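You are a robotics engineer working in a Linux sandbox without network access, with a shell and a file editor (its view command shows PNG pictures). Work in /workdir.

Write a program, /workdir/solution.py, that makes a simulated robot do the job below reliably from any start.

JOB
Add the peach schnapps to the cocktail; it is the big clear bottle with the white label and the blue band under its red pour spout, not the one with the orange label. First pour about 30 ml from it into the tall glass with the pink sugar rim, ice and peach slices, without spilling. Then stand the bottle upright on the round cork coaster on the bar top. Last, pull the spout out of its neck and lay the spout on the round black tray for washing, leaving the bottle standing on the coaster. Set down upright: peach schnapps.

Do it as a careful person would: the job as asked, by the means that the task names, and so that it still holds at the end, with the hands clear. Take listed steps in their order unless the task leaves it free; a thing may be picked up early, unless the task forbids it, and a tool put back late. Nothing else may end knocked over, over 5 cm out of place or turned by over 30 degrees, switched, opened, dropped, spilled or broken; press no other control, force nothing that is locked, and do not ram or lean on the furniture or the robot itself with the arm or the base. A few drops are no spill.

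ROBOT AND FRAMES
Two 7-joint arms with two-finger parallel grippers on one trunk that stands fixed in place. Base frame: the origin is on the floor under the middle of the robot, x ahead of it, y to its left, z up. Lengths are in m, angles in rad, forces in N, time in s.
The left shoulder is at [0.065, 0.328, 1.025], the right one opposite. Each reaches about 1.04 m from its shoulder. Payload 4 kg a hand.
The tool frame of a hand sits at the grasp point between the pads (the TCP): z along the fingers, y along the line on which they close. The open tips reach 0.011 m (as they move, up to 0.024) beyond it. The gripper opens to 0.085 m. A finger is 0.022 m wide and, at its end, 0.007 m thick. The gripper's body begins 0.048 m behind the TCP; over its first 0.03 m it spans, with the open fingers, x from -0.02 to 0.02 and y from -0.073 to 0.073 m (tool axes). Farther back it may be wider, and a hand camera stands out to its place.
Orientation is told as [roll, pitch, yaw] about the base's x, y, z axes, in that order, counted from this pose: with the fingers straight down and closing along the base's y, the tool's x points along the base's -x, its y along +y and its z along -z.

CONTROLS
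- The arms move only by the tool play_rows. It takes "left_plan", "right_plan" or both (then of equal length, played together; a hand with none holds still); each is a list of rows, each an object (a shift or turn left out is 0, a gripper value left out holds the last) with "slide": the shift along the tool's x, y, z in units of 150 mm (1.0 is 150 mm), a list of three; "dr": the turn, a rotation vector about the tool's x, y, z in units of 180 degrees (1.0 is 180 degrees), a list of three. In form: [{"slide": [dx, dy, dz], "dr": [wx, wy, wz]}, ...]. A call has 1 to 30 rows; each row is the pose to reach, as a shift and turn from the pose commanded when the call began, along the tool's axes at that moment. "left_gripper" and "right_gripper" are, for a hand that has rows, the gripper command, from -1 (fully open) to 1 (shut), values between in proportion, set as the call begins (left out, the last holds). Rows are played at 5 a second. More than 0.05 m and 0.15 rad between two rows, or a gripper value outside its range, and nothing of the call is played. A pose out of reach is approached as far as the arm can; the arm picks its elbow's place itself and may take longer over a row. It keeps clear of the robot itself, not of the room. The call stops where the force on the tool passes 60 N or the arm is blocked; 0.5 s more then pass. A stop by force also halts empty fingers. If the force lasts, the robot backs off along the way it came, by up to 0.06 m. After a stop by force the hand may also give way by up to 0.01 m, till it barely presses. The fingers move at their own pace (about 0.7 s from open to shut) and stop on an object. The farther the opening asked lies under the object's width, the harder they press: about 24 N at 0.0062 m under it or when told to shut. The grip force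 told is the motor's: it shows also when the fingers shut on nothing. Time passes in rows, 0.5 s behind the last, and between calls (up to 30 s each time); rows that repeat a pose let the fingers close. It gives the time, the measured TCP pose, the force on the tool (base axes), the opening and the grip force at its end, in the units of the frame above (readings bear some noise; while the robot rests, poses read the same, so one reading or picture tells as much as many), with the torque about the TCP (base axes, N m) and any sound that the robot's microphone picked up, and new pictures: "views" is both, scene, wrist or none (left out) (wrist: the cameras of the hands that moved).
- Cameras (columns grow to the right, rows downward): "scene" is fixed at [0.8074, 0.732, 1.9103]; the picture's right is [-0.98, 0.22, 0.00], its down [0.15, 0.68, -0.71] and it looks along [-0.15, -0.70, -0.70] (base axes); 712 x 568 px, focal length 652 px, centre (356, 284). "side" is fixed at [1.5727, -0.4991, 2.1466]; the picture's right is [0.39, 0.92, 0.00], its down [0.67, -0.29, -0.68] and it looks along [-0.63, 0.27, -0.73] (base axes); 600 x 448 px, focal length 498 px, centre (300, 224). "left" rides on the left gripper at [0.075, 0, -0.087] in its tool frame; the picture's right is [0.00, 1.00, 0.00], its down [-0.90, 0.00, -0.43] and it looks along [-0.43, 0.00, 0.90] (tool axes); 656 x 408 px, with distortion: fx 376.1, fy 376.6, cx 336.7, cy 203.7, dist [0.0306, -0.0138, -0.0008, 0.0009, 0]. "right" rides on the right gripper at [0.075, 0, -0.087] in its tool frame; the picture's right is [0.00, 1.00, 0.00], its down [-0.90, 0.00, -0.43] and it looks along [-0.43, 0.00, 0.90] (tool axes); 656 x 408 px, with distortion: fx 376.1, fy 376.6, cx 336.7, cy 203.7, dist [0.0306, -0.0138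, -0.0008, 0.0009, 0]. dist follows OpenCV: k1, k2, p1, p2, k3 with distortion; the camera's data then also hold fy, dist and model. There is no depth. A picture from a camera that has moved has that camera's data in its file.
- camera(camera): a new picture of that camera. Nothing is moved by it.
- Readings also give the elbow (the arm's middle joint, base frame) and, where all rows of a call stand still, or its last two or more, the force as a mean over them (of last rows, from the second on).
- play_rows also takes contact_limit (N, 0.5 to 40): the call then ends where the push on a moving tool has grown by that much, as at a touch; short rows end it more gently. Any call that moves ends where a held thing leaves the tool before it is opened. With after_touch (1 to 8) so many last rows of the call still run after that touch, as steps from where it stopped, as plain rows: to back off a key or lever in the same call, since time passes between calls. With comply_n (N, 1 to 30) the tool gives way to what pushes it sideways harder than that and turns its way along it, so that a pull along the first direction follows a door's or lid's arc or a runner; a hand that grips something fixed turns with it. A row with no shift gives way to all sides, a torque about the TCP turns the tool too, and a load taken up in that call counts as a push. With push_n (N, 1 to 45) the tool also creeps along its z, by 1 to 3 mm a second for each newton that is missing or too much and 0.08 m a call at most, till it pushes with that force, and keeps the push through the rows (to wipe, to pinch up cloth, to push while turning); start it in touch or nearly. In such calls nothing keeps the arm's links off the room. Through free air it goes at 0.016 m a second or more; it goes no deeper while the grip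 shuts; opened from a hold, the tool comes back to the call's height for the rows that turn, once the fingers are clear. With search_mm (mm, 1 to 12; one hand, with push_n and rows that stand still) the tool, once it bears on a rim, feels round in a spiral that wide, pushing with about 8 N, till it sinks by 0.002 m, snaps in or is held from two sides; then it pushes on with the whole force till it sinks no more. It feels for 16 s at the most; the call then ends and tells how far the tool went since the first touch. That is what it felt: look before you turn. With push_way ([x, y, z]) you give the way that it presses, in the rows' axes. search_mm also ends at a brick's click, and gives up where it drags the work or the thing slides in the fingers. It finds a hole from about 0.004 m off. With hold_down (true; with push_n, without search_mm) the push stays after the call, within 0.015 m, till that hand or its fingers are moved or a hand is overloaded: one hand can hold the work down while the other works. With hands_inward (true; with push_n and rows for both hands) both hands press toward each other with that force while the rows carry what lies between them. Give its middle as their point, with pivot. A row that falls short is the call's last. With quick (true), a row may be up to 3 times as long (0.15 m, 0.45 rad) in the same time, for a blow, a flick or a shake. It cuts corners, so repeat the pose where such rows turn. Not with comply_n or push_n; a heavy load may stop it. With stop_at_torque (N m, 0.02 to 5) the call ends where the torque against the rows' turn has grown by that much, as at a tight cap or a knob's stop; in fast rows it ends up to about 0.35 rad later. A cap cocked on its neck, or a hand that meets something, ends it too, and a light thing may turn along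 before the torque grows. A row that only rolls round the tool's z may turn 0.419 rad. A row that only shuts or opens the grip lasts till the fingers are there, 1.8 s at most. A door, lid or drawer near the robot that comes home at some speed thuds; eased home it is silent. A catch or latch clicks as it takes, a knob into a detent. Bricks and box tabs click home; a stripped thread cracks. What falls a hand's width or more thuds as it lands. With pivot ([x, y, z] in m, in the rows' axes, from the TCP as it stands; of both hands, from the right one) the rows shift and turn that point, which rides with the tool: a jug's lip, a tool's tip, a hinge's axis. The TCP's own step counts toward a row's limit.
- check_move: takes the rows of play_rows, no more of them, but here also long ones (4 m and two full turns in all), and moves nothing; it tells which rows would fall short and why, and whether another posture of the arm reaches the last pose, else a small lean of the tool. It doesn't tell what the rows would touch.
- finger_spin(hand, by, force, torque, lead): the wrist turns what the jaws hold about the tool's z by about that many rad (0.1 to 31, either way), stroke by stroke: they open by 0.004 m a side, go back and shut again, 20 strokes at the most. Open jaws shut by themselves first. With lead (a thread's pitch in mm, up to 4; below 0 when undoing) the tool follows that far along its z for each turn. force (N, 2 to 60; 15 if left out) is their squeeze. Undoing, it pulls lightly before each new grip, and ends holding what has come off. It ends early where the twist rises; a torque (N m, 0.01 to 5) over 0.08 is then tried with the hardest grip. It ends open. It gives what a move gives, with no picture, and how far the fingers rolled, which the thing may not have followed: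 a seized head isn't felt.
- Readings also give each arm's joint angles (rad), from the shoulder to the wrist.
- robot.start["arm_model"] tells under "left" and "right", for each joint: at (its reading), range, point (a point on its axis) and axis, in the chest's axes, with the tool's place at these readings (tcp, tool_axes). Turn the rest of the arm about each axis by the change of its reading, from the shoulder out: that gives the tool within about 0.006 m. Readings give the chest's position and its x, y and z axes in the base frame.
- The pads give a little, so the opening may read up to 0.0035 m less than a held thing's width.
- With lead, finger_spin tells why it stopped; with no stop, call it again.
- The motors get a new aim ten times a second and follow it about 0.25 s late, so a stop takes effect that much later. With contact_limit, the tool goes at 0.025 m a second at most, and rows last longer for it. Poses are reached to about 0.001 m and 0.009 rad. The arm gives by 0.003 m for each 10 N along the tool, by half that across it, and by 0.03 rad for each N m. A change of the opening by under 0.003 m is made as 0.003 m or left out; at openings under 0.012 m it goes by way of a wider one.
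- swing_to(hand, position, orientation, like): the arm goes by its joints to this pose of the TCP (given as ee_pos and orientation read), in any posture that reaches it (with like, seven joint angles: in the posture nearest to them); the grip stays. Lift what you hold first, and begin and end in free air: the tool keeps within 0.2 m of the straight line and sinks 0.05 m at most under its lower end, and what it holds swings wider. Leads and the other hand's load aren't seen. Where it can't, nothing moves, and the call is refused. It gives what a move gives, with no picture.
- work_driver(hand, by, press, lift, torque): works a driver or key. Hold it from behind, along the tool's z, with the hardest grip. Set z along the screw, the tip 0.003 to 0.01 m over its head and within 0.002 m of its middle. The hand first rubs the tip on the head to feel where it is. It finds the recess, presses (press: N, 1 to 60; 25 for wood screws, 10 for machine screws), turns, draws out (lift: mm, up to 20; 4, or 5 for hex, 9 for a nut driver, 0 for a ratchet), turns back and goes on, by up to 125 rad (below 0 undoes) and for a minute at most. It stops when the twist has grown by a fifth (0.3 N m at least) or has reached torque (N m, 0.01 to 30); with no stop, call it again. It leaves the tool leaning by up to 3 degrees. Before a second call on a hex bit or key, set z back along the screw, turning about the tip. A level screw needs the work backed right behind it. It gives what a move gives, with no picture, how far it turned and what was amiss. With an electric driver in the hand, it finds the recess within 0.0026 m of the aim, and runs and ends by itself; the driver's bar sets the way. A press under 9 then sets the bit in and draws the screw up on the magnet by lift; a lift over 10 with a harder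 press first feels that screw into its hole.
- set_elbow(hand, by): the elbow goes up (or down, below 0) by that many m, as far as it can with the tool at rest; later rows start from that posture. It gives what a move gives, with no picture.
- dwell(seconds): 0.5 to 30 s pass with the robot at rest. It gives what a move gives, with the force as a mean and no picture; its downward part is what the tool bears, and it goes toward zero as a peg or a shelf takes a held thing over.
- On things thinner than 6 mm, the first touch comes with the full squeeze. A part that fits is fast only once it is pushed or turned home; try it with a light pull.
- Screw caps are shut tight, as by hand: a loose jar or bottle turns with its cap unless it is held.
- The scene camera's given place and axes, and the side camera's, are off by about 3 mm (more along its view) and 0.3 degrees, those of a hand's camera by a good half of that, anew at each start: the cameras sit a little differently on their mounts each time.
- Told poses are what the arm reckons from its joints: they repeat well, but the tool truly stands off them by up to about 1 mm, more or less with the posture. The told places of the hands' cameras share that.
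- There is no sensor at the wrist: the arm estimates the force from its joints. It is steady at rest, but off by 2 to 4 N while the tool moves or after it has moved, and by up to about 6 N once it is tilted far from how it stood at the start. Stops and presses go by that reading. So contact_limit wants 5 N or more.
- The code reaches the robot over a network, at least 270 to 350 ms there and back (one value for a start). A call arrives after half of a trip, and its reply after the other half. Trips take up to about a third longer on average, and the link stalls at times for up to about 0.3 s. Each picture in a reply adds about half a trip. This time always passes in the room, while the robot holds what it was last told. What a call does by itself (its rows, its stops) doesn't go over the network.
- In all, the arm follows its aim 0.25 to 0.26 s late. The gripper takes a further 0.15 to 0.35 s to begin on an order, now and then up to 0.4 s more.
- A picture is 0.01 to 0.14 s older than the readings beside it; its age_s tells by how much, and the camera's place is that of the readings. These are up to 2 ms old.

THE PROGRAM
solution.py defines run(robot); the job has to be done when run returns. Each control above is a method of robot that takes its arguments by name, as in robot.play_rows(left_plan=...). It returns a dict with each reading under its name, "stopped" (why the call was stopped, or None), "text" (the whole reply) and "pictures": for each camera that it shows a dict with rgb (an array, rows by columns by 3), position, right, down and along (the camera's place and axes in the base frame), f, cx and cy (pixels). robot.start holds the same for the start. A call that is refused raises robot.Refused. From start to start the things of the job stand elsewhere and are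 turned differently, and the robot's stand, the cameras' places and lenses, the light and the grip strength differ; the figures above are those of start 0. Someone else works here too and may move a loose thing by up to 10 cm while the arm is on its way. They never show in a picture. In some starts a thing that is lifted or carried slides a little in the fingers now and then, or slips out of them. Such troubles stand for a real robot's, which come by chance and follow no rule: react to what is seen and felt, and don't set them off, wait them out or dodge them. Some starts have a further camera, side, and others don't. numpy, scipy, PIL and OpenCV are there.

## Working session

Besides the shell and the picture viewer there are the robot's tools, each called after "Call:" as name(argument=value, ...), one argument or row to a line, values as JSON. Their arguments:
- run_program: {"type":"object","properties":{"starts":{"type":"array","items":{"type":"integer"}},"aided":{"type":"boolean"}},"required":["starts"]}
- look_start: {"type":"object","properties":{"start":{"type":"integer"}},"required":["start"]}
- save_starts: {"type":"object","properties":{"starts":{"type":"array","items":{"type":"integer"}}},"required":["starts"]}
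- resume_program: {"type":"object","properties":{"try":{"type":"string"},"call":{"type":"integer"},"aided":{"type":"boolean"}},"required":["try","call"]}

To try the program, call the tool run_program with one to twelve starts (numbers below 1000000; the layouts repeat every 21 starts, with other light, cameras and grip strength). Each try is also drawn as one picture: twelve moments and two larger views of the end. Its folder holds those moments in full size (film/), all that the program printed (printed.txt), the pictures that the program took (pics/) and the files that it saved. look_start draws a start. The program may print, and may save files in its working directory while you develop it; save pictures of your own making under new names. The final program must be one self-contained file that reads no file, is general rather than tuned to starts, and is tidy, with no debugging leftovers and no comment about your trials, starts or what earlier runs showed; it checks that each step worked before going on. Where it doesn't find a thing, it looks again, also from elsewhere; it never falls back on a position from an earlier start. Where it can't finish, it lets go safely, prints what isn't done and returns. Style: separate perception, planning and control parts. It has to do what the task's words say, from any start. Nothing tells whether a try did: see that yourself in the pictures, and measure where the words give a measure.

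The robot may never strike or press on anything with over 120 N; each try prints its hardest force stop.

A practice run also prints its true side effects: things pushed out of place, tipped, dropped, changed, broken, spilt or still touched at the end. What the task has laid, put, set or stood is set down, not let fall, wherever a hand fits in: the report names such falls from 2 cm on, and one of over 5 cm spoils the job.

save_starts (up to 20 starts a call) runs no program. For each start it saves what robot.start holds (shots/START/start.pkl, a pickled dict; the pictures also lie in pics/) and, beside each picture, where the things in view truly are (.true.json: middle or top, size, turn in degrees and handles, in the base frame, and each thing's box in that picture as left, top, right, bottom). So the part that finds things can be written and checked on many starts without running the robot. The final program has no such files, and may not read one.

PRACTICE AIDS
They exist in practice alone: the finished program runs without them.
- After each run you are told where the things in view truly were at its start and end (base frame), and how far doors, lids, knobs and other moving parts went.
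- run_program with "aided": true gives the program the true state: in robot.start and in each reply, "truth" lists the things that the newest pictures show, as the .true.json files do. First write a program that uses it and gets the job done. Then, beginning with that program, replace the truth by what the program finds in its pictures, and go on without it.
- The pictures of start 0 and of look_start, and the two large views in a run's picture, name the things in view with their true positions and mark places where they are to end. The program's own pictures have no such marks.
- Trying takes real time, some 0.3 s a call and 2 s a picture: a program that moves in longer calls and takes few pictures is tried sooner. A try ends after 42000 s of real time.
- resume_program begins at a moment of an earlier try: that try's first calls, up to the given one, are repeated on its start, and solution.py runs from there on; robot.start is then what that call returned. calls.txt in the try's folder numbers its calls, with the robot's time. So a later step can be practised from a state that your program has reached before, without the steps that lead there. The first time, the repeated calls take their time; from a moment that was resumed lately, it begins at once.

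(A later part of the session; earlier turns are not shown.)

```bash
cd /workdir && cat build.sh && wc -l src/*.py && cat dev_tail.py && cat src/0_head.py && cat src/3_control.py
```

```text
cat src/[0-9]*.py > solution.py; for f in "$@"; do cat $f >> solution.py; done; python3 -m py_compile solution.py && wc -l solution.py
  128 src/0_head.py
  383 src/1_percept.py
  433 src/2_plan.py
  133 src/3_control.py
  455 src/4_job.py
 1532 total


# ---- development logging (not part of the final program)
import pickle as _pk
_LOG = []
_N = [0]
def _log(*a):
    with open("log.txt", "a") as f:
        f.write(" ".join(str(np.round(x, 4).tolist()) if isinstance(x, (np.ndarray, float)) else str(x) for x in a) + "\n")
_call = Link.call
def _logged(self, control, **kw):
    _N[0] += 1
    try:
        r = _call(self, control, **kw)
    except Setback as e:
        _log(_N[0], control, "REFUSED", e); raise
    s = self.readings
    h = "left" if "left_plan" in kw else "right" if "right_plan" in kw else kw.get("hand", kw.get("camera", "left"))
    h = h if h in ("left", "right") else "left"
    if control == "camera":
        _log(_N[0], "cam", kw["camera"])
    else:
        _log(_N[0], control[:5], h[0], len(kw.get(h + "_plan", [])), "t", s["t"], s[h + "_ee_pos"], "q", np.round(s[h + "_joint angles"], 2).tolist(), "e", s[h + "_elbow"][2], "F", s[h + "_contact_force"], "o", s[h + "_opening"], s[h + "_grip_force"], (r.get("stopped") or "")[:150], np.round(kw["like"], 2).tolist() if "like" in kw else "", "SOUND " + r["text"][-200:] if "sound" in r.get("text", "").lower() or "thud" in r.get("text", "") else "")
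    return r
Link.call = _logged
def _wrap(name, show):
    f = globals()[name]
    def g(*a, **k):
        r = f(*a, **k); _log("  >", name, *([None] if r is None else show(r, a)))
        _LOG.append((_N[0], name, [(x.p, x.R) if isinstance(x, Pose) else x if isinstance(x, (np.ndarray, float)) else None for x in a], (r.p, r.R) if isinstance(r, Pose) else r))
        _pk.dump(_LOG, open("log.pkl", "wb"))
        return r
    globals()[name] = g
_yaw = lambda p: round(float(np.degrees(azimuth_of(p.R[:, 0]))))
_wrap("find_bottle", lambda r, a: (r.p, _yaw(r)))
_wrap("track_bottle", lambda r, a: (r.p, _yaw(r)))
_wrap("find_round", lambda r, a: (a[0].name, r))
_wrap("find_other_bottle", lambda r, a: (r,))
_wrap("fit_held_bottle", lambda r, a: (r.p, "axis", r.R[:, 2], "spout", r.R[:, 0]))
_wrap("shows_band", lambda r, a: (r,))
_wrap("find_level", lambda r, a: (r,))
_wrap("plan_stroke", lambda r, a: (np.degrees(r),))
_wrap("band_stands_at", lambda r, a: (r,))
_wrap("find_lying_spout", lambda r, a: (r.p, _yaw(r)))
"""Pour 30 ml of peach schnapps, stand the bottle on the coaster, lay its spout on the tray.

The left hand turns, pours and holds the bottle; the right hand watches with its
camera, then pulls the spout.  Parts: geometry, perception, planning, control, job.
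"""
import warnings
from dataclasses import dataclass
from functools import cached_property

import cv2
import numpy as np
from scipy.spatial.transform import Rotation

# =============================================================================
# Geometry and the sizes of the things (m; heights count from a thing's foot)
# =============================================================================

UP = np.array([0.0, 0.0, 1.0])
TOOL_DOWN = np.diag([-1.0, 1.0, -1.0])          # tool axes at orientation [0, 0, 0]
CAMERA_IN_TOOL = np.array([0.075, 0.0, -0.087])
CAMERA_DIP = 0.445                              # the hand camera looks this far under the tool's z

# The bottle's own frame: z along its axis, x the way that the spout bends.
BODY_RADIUS, INNER_RADIUS = 0.0383, 0.035
BAND_RADIUS, BAND_LOW, BAND_HIGH = 0.0138, 0.2335, 0.2725
COLLAR_RADIUS, COLLAR_LOW, COLLAR_HIGH = 0.015, 0.2915, 0.2955
PLUG_END = 0.271
NOZZLE = np.array([[0.0, 0.299, 0.0102], [0.0, 0.306, 0.0097], [0.0008, 0.316, 0.0085],
                   [0.0027, 0.324, 0.0070], [0.0060, 0.3315, 0.0053],
                   [0.0110, 0.3395, 0.0030]])   # x, z, radius
TIP = np.array([NOZZLE[-1, 0], 0.0, NOZZLE[-1, 1]])
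RIM_RADIUS, RIM_LOW, RIM_HIGH = 0.0395, 0.205, 0.226
COASTER_RADIUS, COASTER_HEIGHT = 0.05, 0.006
TRAY_RADIUS, TRAY_HEIGHT, TRAY_FLOOR = 0.175, 0.024, 0.004


class Setback(Exception):
    """A step could not be done; the message says what was seen or felt."""


class Dropped(Setback):
    """What a hand held has left it."""


def unit(v):
    v = np.asarray(v, float)
    return v / np.maximum(np.linalg.norm(v, axis=-1, keepdims=True), 1e-9)


def wrap(angle):
    return (angle + np.pi) % (2 * np.pi) - np.pi


def heading(azimuth):
    """Level unit vector(s) at the azimuth."""
    return np.stack([np.cos(azimuth), np.sin(azimuth), 0.0 * azimuth], -1)


def azimuth_of(v):
    return float(np.arctan2(v[1], v[0]))


def level_distance(a, b):
    return float(np.hypot(a[0] - b[0], a[1] - b[1]))


def turn(axis, angle):
    """Rotation matrix (or matrices) about a unit axis."""
    x, y, z = axis
    cross = np.array([[0, -z, y], [z, 0, -x], [-y, x, 0]])
    angle = np.asarray(angle)[..., None, None]
    return np.eye(3) + np.sin(angle) * cross + (1 - np.cos(angle)) * (cross @ cross)


def ramp(x, zero, one):
    return np.clip((x - zero) / (one - zero), 0.0, 1.0)


@dataclass(frozen=True)
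class Pose:
    p: np.ndarray
    R: np.ndarray

    def __mul__(self, other):
        return Pose(self.place(other.p), self.R @ other.R)

    def place(self, points):
        return self.p + np.asarray(points, float) @ self.R.T

    def inverse(self):
        return Pose(-self.R.T @ self.p, self.R.T)

    def shifted(self, by):
        return Pose(self.p + by, self.R)

    def backed(self, by):
        """Drawn back along its own z."""
        return self.shifted(-by * self.R[:, 2])

    def turn_to(self, other):
        return Rotation.from_matrix(self.R.T @ other.R).as_rotvec()

    def path_to(self, other, step, step_turn):
        """Evenly spaced poses on the straight way to the other pose, which is the last."""
        shift, spin = other.p - self.p, self.turn_to(other)
        n = int(np.ceil(max(np.linalg.norm(shift) / step, np.linalg.norm(spin) / step_turn, 1)))
        return [Pose(self.p + shift * k / n, self.R @ Rotation.from_rotvec(spin * k / n).as_matrix())
                for k in range(1, n + 1)]


def upright(foot, yaw=0.0):
    return Pose(np.asarray(foot, float), turn(UP, yaw))


def tool_pose(point, azimuth, pitch=0.0):
    """The tool at the point, camera on top, pointing at the azimuth and down by pitch."""
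    z = heading(azimuth) * np.cos(pitch) - UP * np.sin(pitch)
    y = heading(azimuth - np.pi / 2)
    return Pose(np.asarray(point, float), np.c_[np.cross(y, z), y, z])


def looking_pose(eye, target):
    """The tool pose whose camera stands at eye and looks at the target."""
    way = unit(target - eye)
    pose = tool_pose(eye, azimuth_of(way), np.arcsin(-way[2]) - CAMERA_DIP)
    return pose.shifted(-pose.R @ CAMERA_IN_TOOL)




# =============================================================================
# Control
# =============================================================================

FULL_OPENING = 0.085


class Link:
    """Calls to the robot, and its newest readings."""

    def __init__(self, robot):
        self.robot, self.readings = robot, robot.start
        self.fixed_cameras = [name for name in ("scene", "side") if name in robot.start["pictures"]]

    def call(self, control, **arguments):
        try:
            reply = getattr(self.robot, control)(**arguments)
        except self.robot.Refused as refusal:
            raise Setback(f"the robot refused {control}: {refusal}") from None
        if "left_ee_pos" in reply:
            self.readings = reply
        return reply

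    def views(self, *cameras):
        return [View(self.call("camera", camera=name)["pictures"][name]) for name in cameras]


class Hand:
    """One arm with its gripper."""

    def __init__(self, link, side):
        self.link, self.side = link, side
        start = link.robot.start
        chest = Pose(np.array(start["chest position"]), np.transpose(start["chest axes"]))
        self.arm = Arm(start["arm_model"][side], chest)
        self.held_width = None

    def reading(self, name):
        return np.array(self.link.readings[f"{self.side}_{name}"], float)

    @property
    def pose(self):
        return Pose(self.reading("ee_pos"), Rotation.from_euler("xyz", self.reading("orientation")).as_matrix() @ TOOL_DOWN)

    @property
    def azimuth(self):
        return azimuth_of(np.cross(UP, self.pose.R[:, 1]))

    @property
    def joints(self):
        return self.reading("joint angles")

    def check_hold(self):
        if self.held_width is not None and self.reading("opening") < 0.55 * self.held_width:
            self.held_width = None
            raise Dropped(f"the {self.side} fingers have closed on nothing")

    def play(self, poses, **options):
        """One call with a row for each pose; gives why it was stopped, or None."""
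        now = self.pose
        rows = [{"slide": (now.R.T @ (pose.p - now.p) / 0.15).tolist(), "dr": (now.turn_to(pose) / np.pi).tolist()}
                for pose in poses]
        stopped = self.link.call("play_rows", **{f"{self.side}_plan": rows}, **options)["stopped"]
        self.check_hold()
        return stopped

    def travel(self, goals, step, step_turn=0.12, **options):
        """Go through the poses in straight lines; gives why it was stopped, or None."""
        goals = list(goals)
        while goals:
            poses = [self.pose]
            while goals and len(poses) <= 30:
                poses += poses[-1].path_to(goals[0], step, step_turn)
                if len(poses) <= 31:
                    goals.pop(0)
            stopped = self.play(poses[1:31], **options)
            if stopped:
                return stopped
            if goals and np.linalg.norm(self.pose.p - poses[30].p) > 0.02:
                return "it fell short"
        return None

    def move(self, *goals, step=0.035, step_turn=0.12, within=0.004):
        """Go through the poses in free air and end at the last."""
        stopped = self.travel(goals, step, step_turn)
        if not stopped and np.linalg.norm(self.pose.p - goals[-1].p) > within:
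            stopped = self.travel(goals[-1:], step, step_turn)
        if stopped or np.linalg.norm(self.pose.p - goals[-1].p) > 0.012:
            raise Setback(f"the {self.side} arm did not get where it should: {stopped or 'it fell short'}")

    def touch(self, goal, force):
        """Go slowly toward the pose; tells whether it met something."""
        return self.travel([goal], 0.005, contact_limit=force) is not None

    def set_elbow(self, height):
        self.link.call("set_elbow", hand=self.side, by=float(height - self.reading("elbow")[2]))
        self.check_hold()

    def keep_elbow_up(self, height):
        if self.reading("elbow")[2] < height - 0.06:
            self.set_elbow(height)

    def swing(self, pose, posture):
        """Go by the joints to the pose, and bring the elbow to where the posture has it."""
        with warnings.catch_warnings():
            warnings.simplefilter("ignore")
            orientation = Rotation.from_matrix(pose.R @ TOOL_DOWN).as_euler("xyz")
        stopped = self.link.call("swing_to", hand=self.side, position=pose.p.tolist(),
                                 orientation=orientation.tolist(), like=list(map(float, posture)))["stopped"]
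        self.check_hold()
        if stopped:
            raise Setback(f"the {self.side} arm's swing was stopped: {stopped}")
        height = self.arm.chain(posture)[0][3, 2]
        if abs(height - self.reading("elbow")[2]) > 0.015:
            self.set_elbow(height)

    def set_fingers(self, opening):
        self.held_width = None
        self.play([self.pose] * 4, **{f"{self.side}_gripper": 1 - 2 * opening / FULL_OPENING})

    def open(self, opening=FULL_OPENING):
        self.set_fingers(opening)

    def grasp(self, width, tolerance=0.005):
        """Shut the fingers; tells whether they hold something of that width, else opens them again."""
        self.set_fingers(0.0)
        if abs(self.reading("opening") - width) > tolerance:
            self.open()
            return False
        self.held_width = width
        return True
```

```bash
cd /workdir && cat src/4_job.py
```

```text
# =============================================================================
# The job
# =============================================================================

# Where each hand's camera first looks from and at, and the arm's posture there (elbow out).
LOOKOUTS = {"left": ([0.40, 0.25, 1.52], [0.62, -0.12, 1.10], [-1.6, 0.55, -2.2, 1.43, -0.3, 1.05, 0.75]),
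            "right": ([0.40, -0.38, 1.53], [0.64, -0.02, 1.10], [-1.7, 0.55, -2.0, 1.22, -0.45, 1.4, 0.9])}
ELBOW_HEIGHT = 1.3
MOST_SETBACKS = 6
WATCH_AZIMUTH = {"left": np.radians(-35), "right": np.radians(55)}


class Job:
    def __init__(self, robot):
        self.link = Link(robot)
        self.left, self.right = Hand(self.link, "left"), Hand(self.link, "right")
        self.contents = Contents()
        self.bar = None             # height of the bar top
        self.bottle = None          # its pose where it last stood
        self.in_hand = None         # its pose in the left tool's frame while it is held
        self.other_bottle = None
        self.places = {}            # feet of the glass, the coaster and the tray
        self.pour = None            # the pour while the bottle is tipped
        self.poured = 0.0           # ml
        self.spout = "in bottle"    # then "in hand", "loose" or "on tray"
        self.spout_place = None

    # ----- looking -----------------------------------------------------------

    def posts(self):
        """What stands in the way, the schnapps bottle apart."""
        posts = glass_posts(self.places[GLASS]) if GLASS in self.places else []
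        return posts + (bottle_posts(self.other_bottle) if self.other_bottle is not None else [])

    def bottle_now(self):
        return self.left.pose * self.in_hand if self.in_hand else self.bottle

    def other_arm_posts(self, hand):
        other = self.right if hand is self.left else self.left
        return ball_posts(other.arm.balls(other.joints))

    def planner(self, hand, more_posts=(), alone=False):
        """A planner for the hand; alone: the other arm will make way."""
        load = placed_balls(self.in_hand, BOTTLE_BALLS) if hand is self.left and self.in_hand else NO_BALLS
        posts = self.posts() + ([] if alone else self.other_arm_posts(hand)) + list(more_posts)
        return Planner(hand.arm, hand.joints, posts, self.bar, load)

    def rise(self, hand):
        if hand.pose.p[2] < self.bar + TRAVEL_HEIGHT - 0.06:
            hand.move(hand.pose.shifted((self.bar + TRAVEL_HEIGHT - hand.pose.p[2]) * UP))

    def enter(self, hand, ways, more_posts=()):
        """Bring the hand, in a fitting posture, to the beginning of the best way; gives that route."""
        self.rise(hand)
        hand.swing(*self.planner(hand, more_posts).entry(ways))
        route = self.planner(hand, more_posts).route(ways)
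        hand.move(route[0])
        return route

    def watch(self, hand, target, swerve=0.0, distance=0.38, more_posts=()):
        """Bring the hand's camera to where it sees the target."""
        self.rise(hand)
        planner = self.planner(hand, bottle_posts(self.bottle_now().p) + list(more_posts))
        hiding = self.posts() + self.other_arm_posts(hand)
        ways = ways_to_watch(target, self.bar, WATCH_AZIMUTH[hand.side] + swerve, distance, hiding)
        hand.move(*planner.route(ways), step=0.045)

    def search(self, name, find, views, hand, around):
        """Find a thing in the views; failing that, with the fixed cameras, then from other sides."""
        found = find(views)
        if found is None:
            views = views + self.link.views(*self.link.fixed_cameras)
            found = find(views)
        for swerve in (-0.6, 0.4, 0.0):
            if found is None and hand is not None:
                self.watch(hand, around, swerve, 0.5)
                found = find(self.link.views(hand.side))
        if found is None:
            raise Setback(f"the {name} is not to be seen")
        return found

    def refind(self, thing, views, hand):
        """Update the place of the glass, coaster or tray; gives how far it is from where it was."""
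        before = self.places[thing]
        self.places[thing] = self.search(thing.name, lambda v: find_round(thing, v, self.bar, before),
                                         views, hand, before + 0.1 * UP)
        return level_distance(before, self.places[thing])

    def refind_bottle(self, views):
        """Update the pose of the standing bottle; gives how far it is from where it was."""
        before = self.bottle
        self.bottle = self.search("schnapps bottle", lambda v: track_bottle(v, before), views,
                                  self.right, before.place(0.25 * UP))
        return level_distance(before.p, self.bottle.p)

    def refind_in_hand(self, views):
        self.in_hand = self.search("held bottle", lambda v: fit_held_bottle(v, self.left.pose, self.in_hand),
                                   views, self.right, self.bottle_now().place(0.25 * UP))

    def survey(self):
        """Raise both hands over the bar top and find everything."""
        for hand in (self.right, self.left):
            eye, target, posture = map(np.array, LOOKOUTS[hand.side])
            start = hand.pose
            raised = Pose(np.r_[start.p[:2], eye[2] - 0.1], turn((0, 1, 0), -0.8) @ start.R)
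            hand.travel([start.shifted(0.13 * UP), raised], 0.045)
            hand.swing(looking_pose(eye, target), posture)
        views = self.link.views("left", "right", *self.link.fixed_cameras[:1])
        for shift in ([0, -0.25, 0], [0, 0.25, 0], [0.25, 0, 0], None):
            self.bottle = find_bottle(views)
            if self.bottle or shift is None:
                break
            for hand in (self.right, self.left):
                eye, target, _ = map(np.array, LOOKOUTS[hand.side])
                hand.move(looking_pose(eye, target + shift))
            views = self.link.views("left", "right", *self.link.fixed_cameras)
        if self.bottle is None:
            raise Setback("the schnapps bottle is not to be seen")
        self.bar = self.bottle.p[2]
        self.other_bottle = find_other_bottle(views, self.bar)
        for thing in (GLASS, COASTER, TRAY):
            self.places[thing] = self.search(thing.name, lambda v: find_round(thing, v, self.bar), views,
                                             self.right, np.array([0.7, 0.0, self.bar]))

    # ----- taking the bottle ---------------------------------------------------

    def reach_neck(self):
        """Bring the open left hand about the bottle's neck, looking again on the way."""
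        for _ in range(4):
            self.rise(self.left)
            self.watch(self.right, self.bottle.place(0.25 * UP))
            self.left.move(self.enter(self.left, ways_to_bottle(self.bottle.p, self.bar), [axis_post(self.bottle.p)])[1])
            for gap in (0.05, 0.0, None):
                views = self.link.views("left", "right")
                glass = find_round(GLASS, views, self.bar, self.places[GLASS])
                glass_moved = glass is not None and level_distance(glass, self.places[GLASS]) > 0.02
                if glass_moved:
                    self.places[GLASS] = glass
                if self.refind_bottle(views) > 0.018 or glass_moved:
                    break
                if gap is None:
                    return
                self.left.move(neck_pose(self.bottle.p, self.left.azimuth).backed(gap), step=0.02, within=0.0015)
        raise Setback("the bottle is not where it was at each new look")

    def turn_bottle(self, any_yaw):
        """Turn the bottle by its neck till its spout points to the left of the hand."""
        for _ in range(7):
            begin, end = plan_stroke(self.planner(self.left), self.bottle, any_yaw)
            self.left.move(neck_pose(self.bottle.p, begin), step=0.02, within=0.001)
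            if begin == end:
                return
            if not self.left.grasp(2 * BAND_RADIUS + 0.001):
                raise Setback("the fingers did not close on the bottle's neck")
            self.left.move(neck_pose(self.bottle.p, end), step_turn=0.08)
            self.left.open()
            if self.refind_bottle(self.link.views("left", "right")) > 0.018:
                raise Setback("the bottle has left the open fingers")
        raise Setback("the bottle does not turn with the fingers")

    def about_bottle(self):
        """Whether the left hand's fingers stand to both sides of the bottle."""
        return level_distance(self.left.pose.p, self.bottle.p) < 0.02 and self.left.pose.p[2] < self.bottle.p[2] + TIP[2]

    def hold_bottle(self, any_yaw):
        """Take the standing bottle by its body, unless it is in the hand."""
        if self.in_hand:
            return
        if not self.about_bottle():
            self.reach_neck()
            self.left.keep_elbow_up(ELBOW_HEIGHT)
            self.turn_bottle(any_yaw)
        if self.left.touch(body_pose(self.bottle.p, self.left.azimuth), 10):
            raise Setback("the fingers met something on their way down the bottle")
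        if not self.left.grasp(2 * BODY_RADIUS):
            raise Setback("the fingers did not close on the bottle's body")
        held = self.left.pose.inverse() * self.bottle
        self.in_hand = Pose(held.p * [1, 0, 1], held.R)

    def lift_bottle(self):
        """Have the bottle upright at the carrying height; take it anew if it has slid far in the fingers."""
        for _ in range(4):
            if abs(self.in_hand.inverse().p[2] - BODY_GRIP) > 0.02:
                self.stand_here()
                self.hold_bottle(any_yaw=True)
            foot = np.r_[self.bottle_now().p[:2], self.bar + CARRY_HEIGHT]
            self.left.move(held_upright(foot, self.left.azimuth, self.in_hand), step=0.008)
            self.refind_in_hand(self.link.views("right"))
            if not self.hangs_low():
                return
        raise Setback("the bottle does not rise with the hand")

    def hangs_low(self):
        return self.bottle_now().p[2] < self.bar + CARRY_HEIGHT - 0.006

    def carry(self, route):
        """Carry the bottle along the route in short legs, the elbow kept high over the bar top."""
        for goal in route:
            for pose in self.left.pose.path_to(goal, 0.2, 0.4):
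                self.left.keep_elbow_up(ELBOW_HEIGHT)
                self.left.move(pose, step=0.025, step_turn=0.1)

    # ----- pouring -------------------------------------------------------------

    def glass_stays(self):
        """Look at the held bottle and the glass; tells whether the glass stands where it stood."""
        views = self.link.views("right")
        self.refind_in_hand(views)
        return self.refind(GLASS, views, self.right) < 0.02

    def aim(self):
        """Bring the spout over the glass, the bottle tipped to just short of pouring."""
        for _ in range(5):
            pour, route = plan_pour(self.planner(self.left, alone=True), self.left.pose, self.places[GLASS], self.in_hand)
            between = (pour.glass + self.bottle_now().p + pour.pose(0.0).p) / 3
            self.watch(self.right, np.r_[between[:2], self.bar + 0.24], 0.25, 0.42, pour.posts())
            if self.refind(GLASS, self.link.views("right"), self.right) > 0.02:
                continue
            self.carry(route)
            if not self.glass_stays():
                continue
            if self.hangs_low():
                self.lift_bottle()
            self.pour = Pour(self.places[GLASS], pour.azimuth, self.in_hand)
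            self.left.move(self.pour.pose(0.0), *self.pour.poses(0.0, READY_TILT))
            if self.glass_stays():
                self.pour = Pour(self.places[GLASS], pour.azimuth, self.in_hand)
                self.left.move(self.pour.pose(READY_TILT), within=0.002)
                return
            self.straighten()
        raise Setback("the glass is not where it was at each new look")

    def straighten(self):
        """Bring a tipped bottle back upright along the way of the pour."""
        if self.pour:
            tilt = np.arccos(np.clip(self.bottle_now().R[2, 2], -1, 1))
            self.left.move(*Pour(self.pour.glass, self.pour.azimuth, self.in_hand).poses(tilt, 0.0))
            self.pour = None

    def read_volume(self):
        """What the upright bottle in the hand holds, in ml, or None."""
        self.link.call("dwell", seconds=1.0)
        level = find_level(self.link.views("left")[0], self.bottle_now())
        return None if level is None else self.contents.volume(level)

    def pour_dose(self):
        """Pour what is missing in one timed tilt, and see that the level has sunk."""
        self.hold_bottle(any_yaw=False)
        before = self.read_volume() or self.read_volume()
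        volume = before or self.contents.volume(BODY_GRIP)
        self.lift_bottle()
        self.aim()
        tilts = self.contents.tilts_for(volume, DOSE - self.poured)
        earlier, self.poured = self.poured, DOSE
        stopped = self.left.play([self.pour.pose(tilt) for tilt in tilts])
        self.straighten()
        self.refind_in_hand(self.link.views("right"))
        after = self.read_volume()
        if before is None or after is None:
            print("The level in the bottle is not to be seen; the dose is by time alone.")
        elif stopped or before - after < 0.25 * (DOSE - earlier):
            self.poured = earlier + max(before - after, 0.0)
            raise Setback(f"the level has sunk by only {self.poured:.0f} ml")

    # ----- standing the bottle down ----------------------------------------------

    def stand_on(self, seat):
        """Lower the held bottle till it stands on the seat, and open the hand."""
        above = held_upright(seat + 0.012 * UP, self.left.azimuth, self.in_hand)
        self.left.move(above, step=0.01, within=0.0015)
        if not self.left.touch(above.shifted(-0.03 * UP), 6):
            raise Setback("the bottle did not meet what it should stand on")
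        standing = self.bottle_now()
        self.bottle, self.in_hand = upright(np.r_[standing.p[:2], seat[2]], azimuth_of(standing.R[:, 0])), None
        self.left.open()

    def stand_here(self):
        """Stand the held bottle on the bar top where it is, clear of the coaster's edge."""
        coaster = self.places[COASTER]
        away = np.r_[self.bottle_now().p[:2], self.bar] - coaster
        self.stand_on(coaster + unit(away) * max(np.linalg.norm(away), COASTER_RADIUS + BODY_RADIUS + 0.006))

    def stand_on_coaster(self):
        self.hold_bottle(any_yaw=True)
        if self.hangs_low():
            self.lift_bottle()
        for _ in range(4):
            foot = self.places[COASTER] + CARRY_HEIGHT * UP
            self.carry(self.planner(self.left).route(ways_to_coaster(self.left.pose, foot, self.in_hand))[:2])
            self.watch(self.right, foot + 0.12 * UP, distance=0.5)
            views = self.link.views("right")
            self.refind_in_hand(views)
            if self.refind(COASTER, views, self.right) < 0.02:
                break
        else:
            raise Setback("the coaster is not where it was at each new look")
        self.stand_on(self.places[COASTER] + COASTER_HEIGHT * UP)
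        views = self.link.views("right")
        self.refind(COASTER, views, self.right)
        if not self.on_coaster() or not band_stands_at(views, self.bottle.p):
            raise Setback("the bottle does not stand on the middle of the coaster")

    def on_coaster(self):
        return self.in_hand is None and level_distance(self.bottle.p, self.places[COASTER]) < 0.013

    # ----- the spout -------------------------------------------------------------

    def pull_spout(self):
        """The left hand holds the bottle on the coaster while the right hand draws the spout out."""
        self.hold_bottle(any_yaw=True)
        _, before, grip = self.enter(self.right, ways_to_spout(self.bottle, self.bar, self.right.arm.shoulder))
        self.right.move(before)
        self.refind_in_hand(self.link.views("right"))
        grip = grip.shifted(self.bottle_now().place(COLLAR_GRIP * UP) - self.bottle.place(COLLAR_GRIP * UP))
        self.right.move(grip, step=0.02, within=0.001)
        if not self.right.grasp(2 * COLLAR_RADIUS, 0.004):
            raise Setback("the fingers did not close on the spout's collar")
        hanging = self.right.pose.inverse() * self.bottle_now()
        self.right.travel([grip.shifted(0.04 * UP)], 0.003)
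        if self.right.pose.p[2] < grip.p[2] + 0.03 or shows_band(self.link.views("right")[0], self.right.pose * hanging):
            self.right.touch(grip, 20)
            raise Setback("the spout did not come out")
        self.spout = "in hand"
        self.right.move(grip.shifted(0.08 * UP), step=0.015)
        self.stand_on_own()

    def stand_on_own(self):
        """Let go of the bottle that stands on the coaster, and draw the hand back."""
        self.in_hand = None
        self.left.open()
        self.left.move(self.left.pose.backed(0.08), step=0.02)

    def lay_spout(self):
        standing = bottle_posts(self.bottle.p)
        for _ in range(4):
            tray = self.places[TRAY]
            top, above, down = self.enter(self.right, ways_to_tray(tray, self.right.arm.shoulder), standing)
            self.watch(self.left, tray, distance=0.7, more_posts=ball_posts(placed_balls(above, HAND_BALLS)))
            if self.refind(TRAY, self.link.views("left"), self.left) > 0.02:
                continue
            self.right.move(above, step=0.025)
            if self.refind(TRAY, self.link.views("left"), self.left) < 0.02:
                break
            self.right.move(top)
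        else:
            raise Setback("the tray is not where it was at each new look")
        self.right.move(down.shifted(0.03 * UP), step=0.015)
        if not self.right.touch(down.shifted(-0.02 * UP), 5):
            raise Setback("the spout did not meet the tray")
        self.spout, self.spout_place = "loose", self.right.pose.p
        self.right.open(0.06)
        self.right.move(above, step=0.015)
        self.right.move(top)

    def look_for_spout(self, views):
        """Find the loose spout; it is done with if it lies on the tray."""
        near = np.r_[self.spout_place[:2], self.bar]
        lying = self.search("loose spout", lambda v: find_lying_spout(v, self.bar, near, 0.35), views, self.right, near)
        self.spout_place = lying.p
        if level_distance(lying.p, self.places[TRAY]) < TRAY_RADIUS - 0.025:
            self.spout = "on tray"
        return lying

    def fetch_spout(self):
        """See where the loose spout lies, and pick it up unless that is the tray."""
        lying = self.look_for_spout(self.link.views("right", "left"))
        if self.spout == "on tray":
            return
        self.watch(self.right, lying.p)
        lying = self.look_for_spout(self.link.views("right"))
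        _, above, down = self.enter(self.right, ways_to_lying_spout(lying, self.bar), bottle_posts(self.bottle.p))
        self.right.open(0.06)
        self.right.move(above)
        moved = self.look_for_spout(self.link.views("right")).p - lying.p
        if np.linalg.norm(moved) > 0.03:
            raise Setback("the loose spout is not where it was")
        self.right.move(above.shifted(moved), down.shifted(moved + 0.015 * UP), step=0.015)
        self.right.touch(down.shifted(moved), 8)
        if not self.right.grasp(0.024, 0.011):
            raise Setback("the fingers did not close on the lying spout")
        self.spout = "in hand"
        self.right.move(above.shifted(moved), step=0.015)

    # ----- order of work, and what to do after a setback ---------------------------

    def undone(self):
        """The parts of the job that are still to do, in their order, each with its step."""
        parts = [("pouring the schnapps", self.pour_dose, self.poured > DOSE - 5),
                 ("standing the bottle on the coaster", self.stand_on_coaster, self.on_coaster()),
                 ("pulling the spout", self.pull_spout, self.spout != "in bottle"),
                 ("laying the spout on the tray", self.lay_spout if self.spout == "in hand" else self.fetch_spout,
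                  self.spout == "on tray")]
        return [(name, step) for name, step, done in parts if not done]

    def recover(self):
        """Stand the bottle down, free the hands of all but a pulled spout, raise them and look anew."""
        if self.spout == "in hand" and self.right.held_width is None:
            self.spout, self.spout_place = "loose", self.right.pose.p
        if self.spout != "in hand":
            self.right.open()
        self.rise(self.right)
        if self.in_hand and self.left.held_width:
            self.straighten()
            if level_distance(self.bottle_now().p, self.places[COASTER]) < 0.013:
                self.stand_on(self.places[COASTER] + COASTER_HEIGHT * UP)
            else:
                self.stand_here()
        elif self.in_hand:
            fallen = self.bottle_now()
            self.bottle = upright(np.r_[fallen.p[:2], self.bar], azimuth_of(fallen.R[:, 0]))
        self.in_hand = self.pour = None
        self.left.open()
        if self.left.pose.p[2] < self.bar + NECK_GRIP - 0.02 and self.about_bottle():
            self.left.move(self.left.pose.backed(0.06), step=0.015)
        self.rise(self.left)

    def give_up(self):
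        """Leave nothing in the hands: a pulled spout is laid down below the hand."""
        if self.spout == "in hand":
            down = tool_pose(np.r_[self.right.pose.p[:2], self.bar], self.right.azimuth, 0.7)
            self.right.move(over(down, self.bar))
            self.right.touch(down, 5)
            self.right.open()
            self.rise(self.right)


def run(robot):
    job = Job(robot)
    try:
        job.survey()
    except Setback as setback:
        print(f"Nothing is done: {setback}.")
        return
    setbacks = 0
    while job.undone() and setbacks < MOST_SETBACKS:
        name, step = job.undone()[0]
        try:
            step()
        except Setback as setback:
            setbacks += 1
            print(f"Setback in {name}: {setback}.")
            try:
                job.recover()
            except Setback as trouble:
                print(f"Setback in freeing the hands: {trouble}.")
    if not job.undone():
        print("Done: the schnapps is poured, the bottle stands on the coaster, the spout lies on the tray.")
        return
    print("Not done: " + "; ".join(name for name, _ in job.undone()) + ".")
    try:
        job.give_up()
    except Setback as trouble:
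        print(f"The spout could not be laid down: {trouble}.")
```

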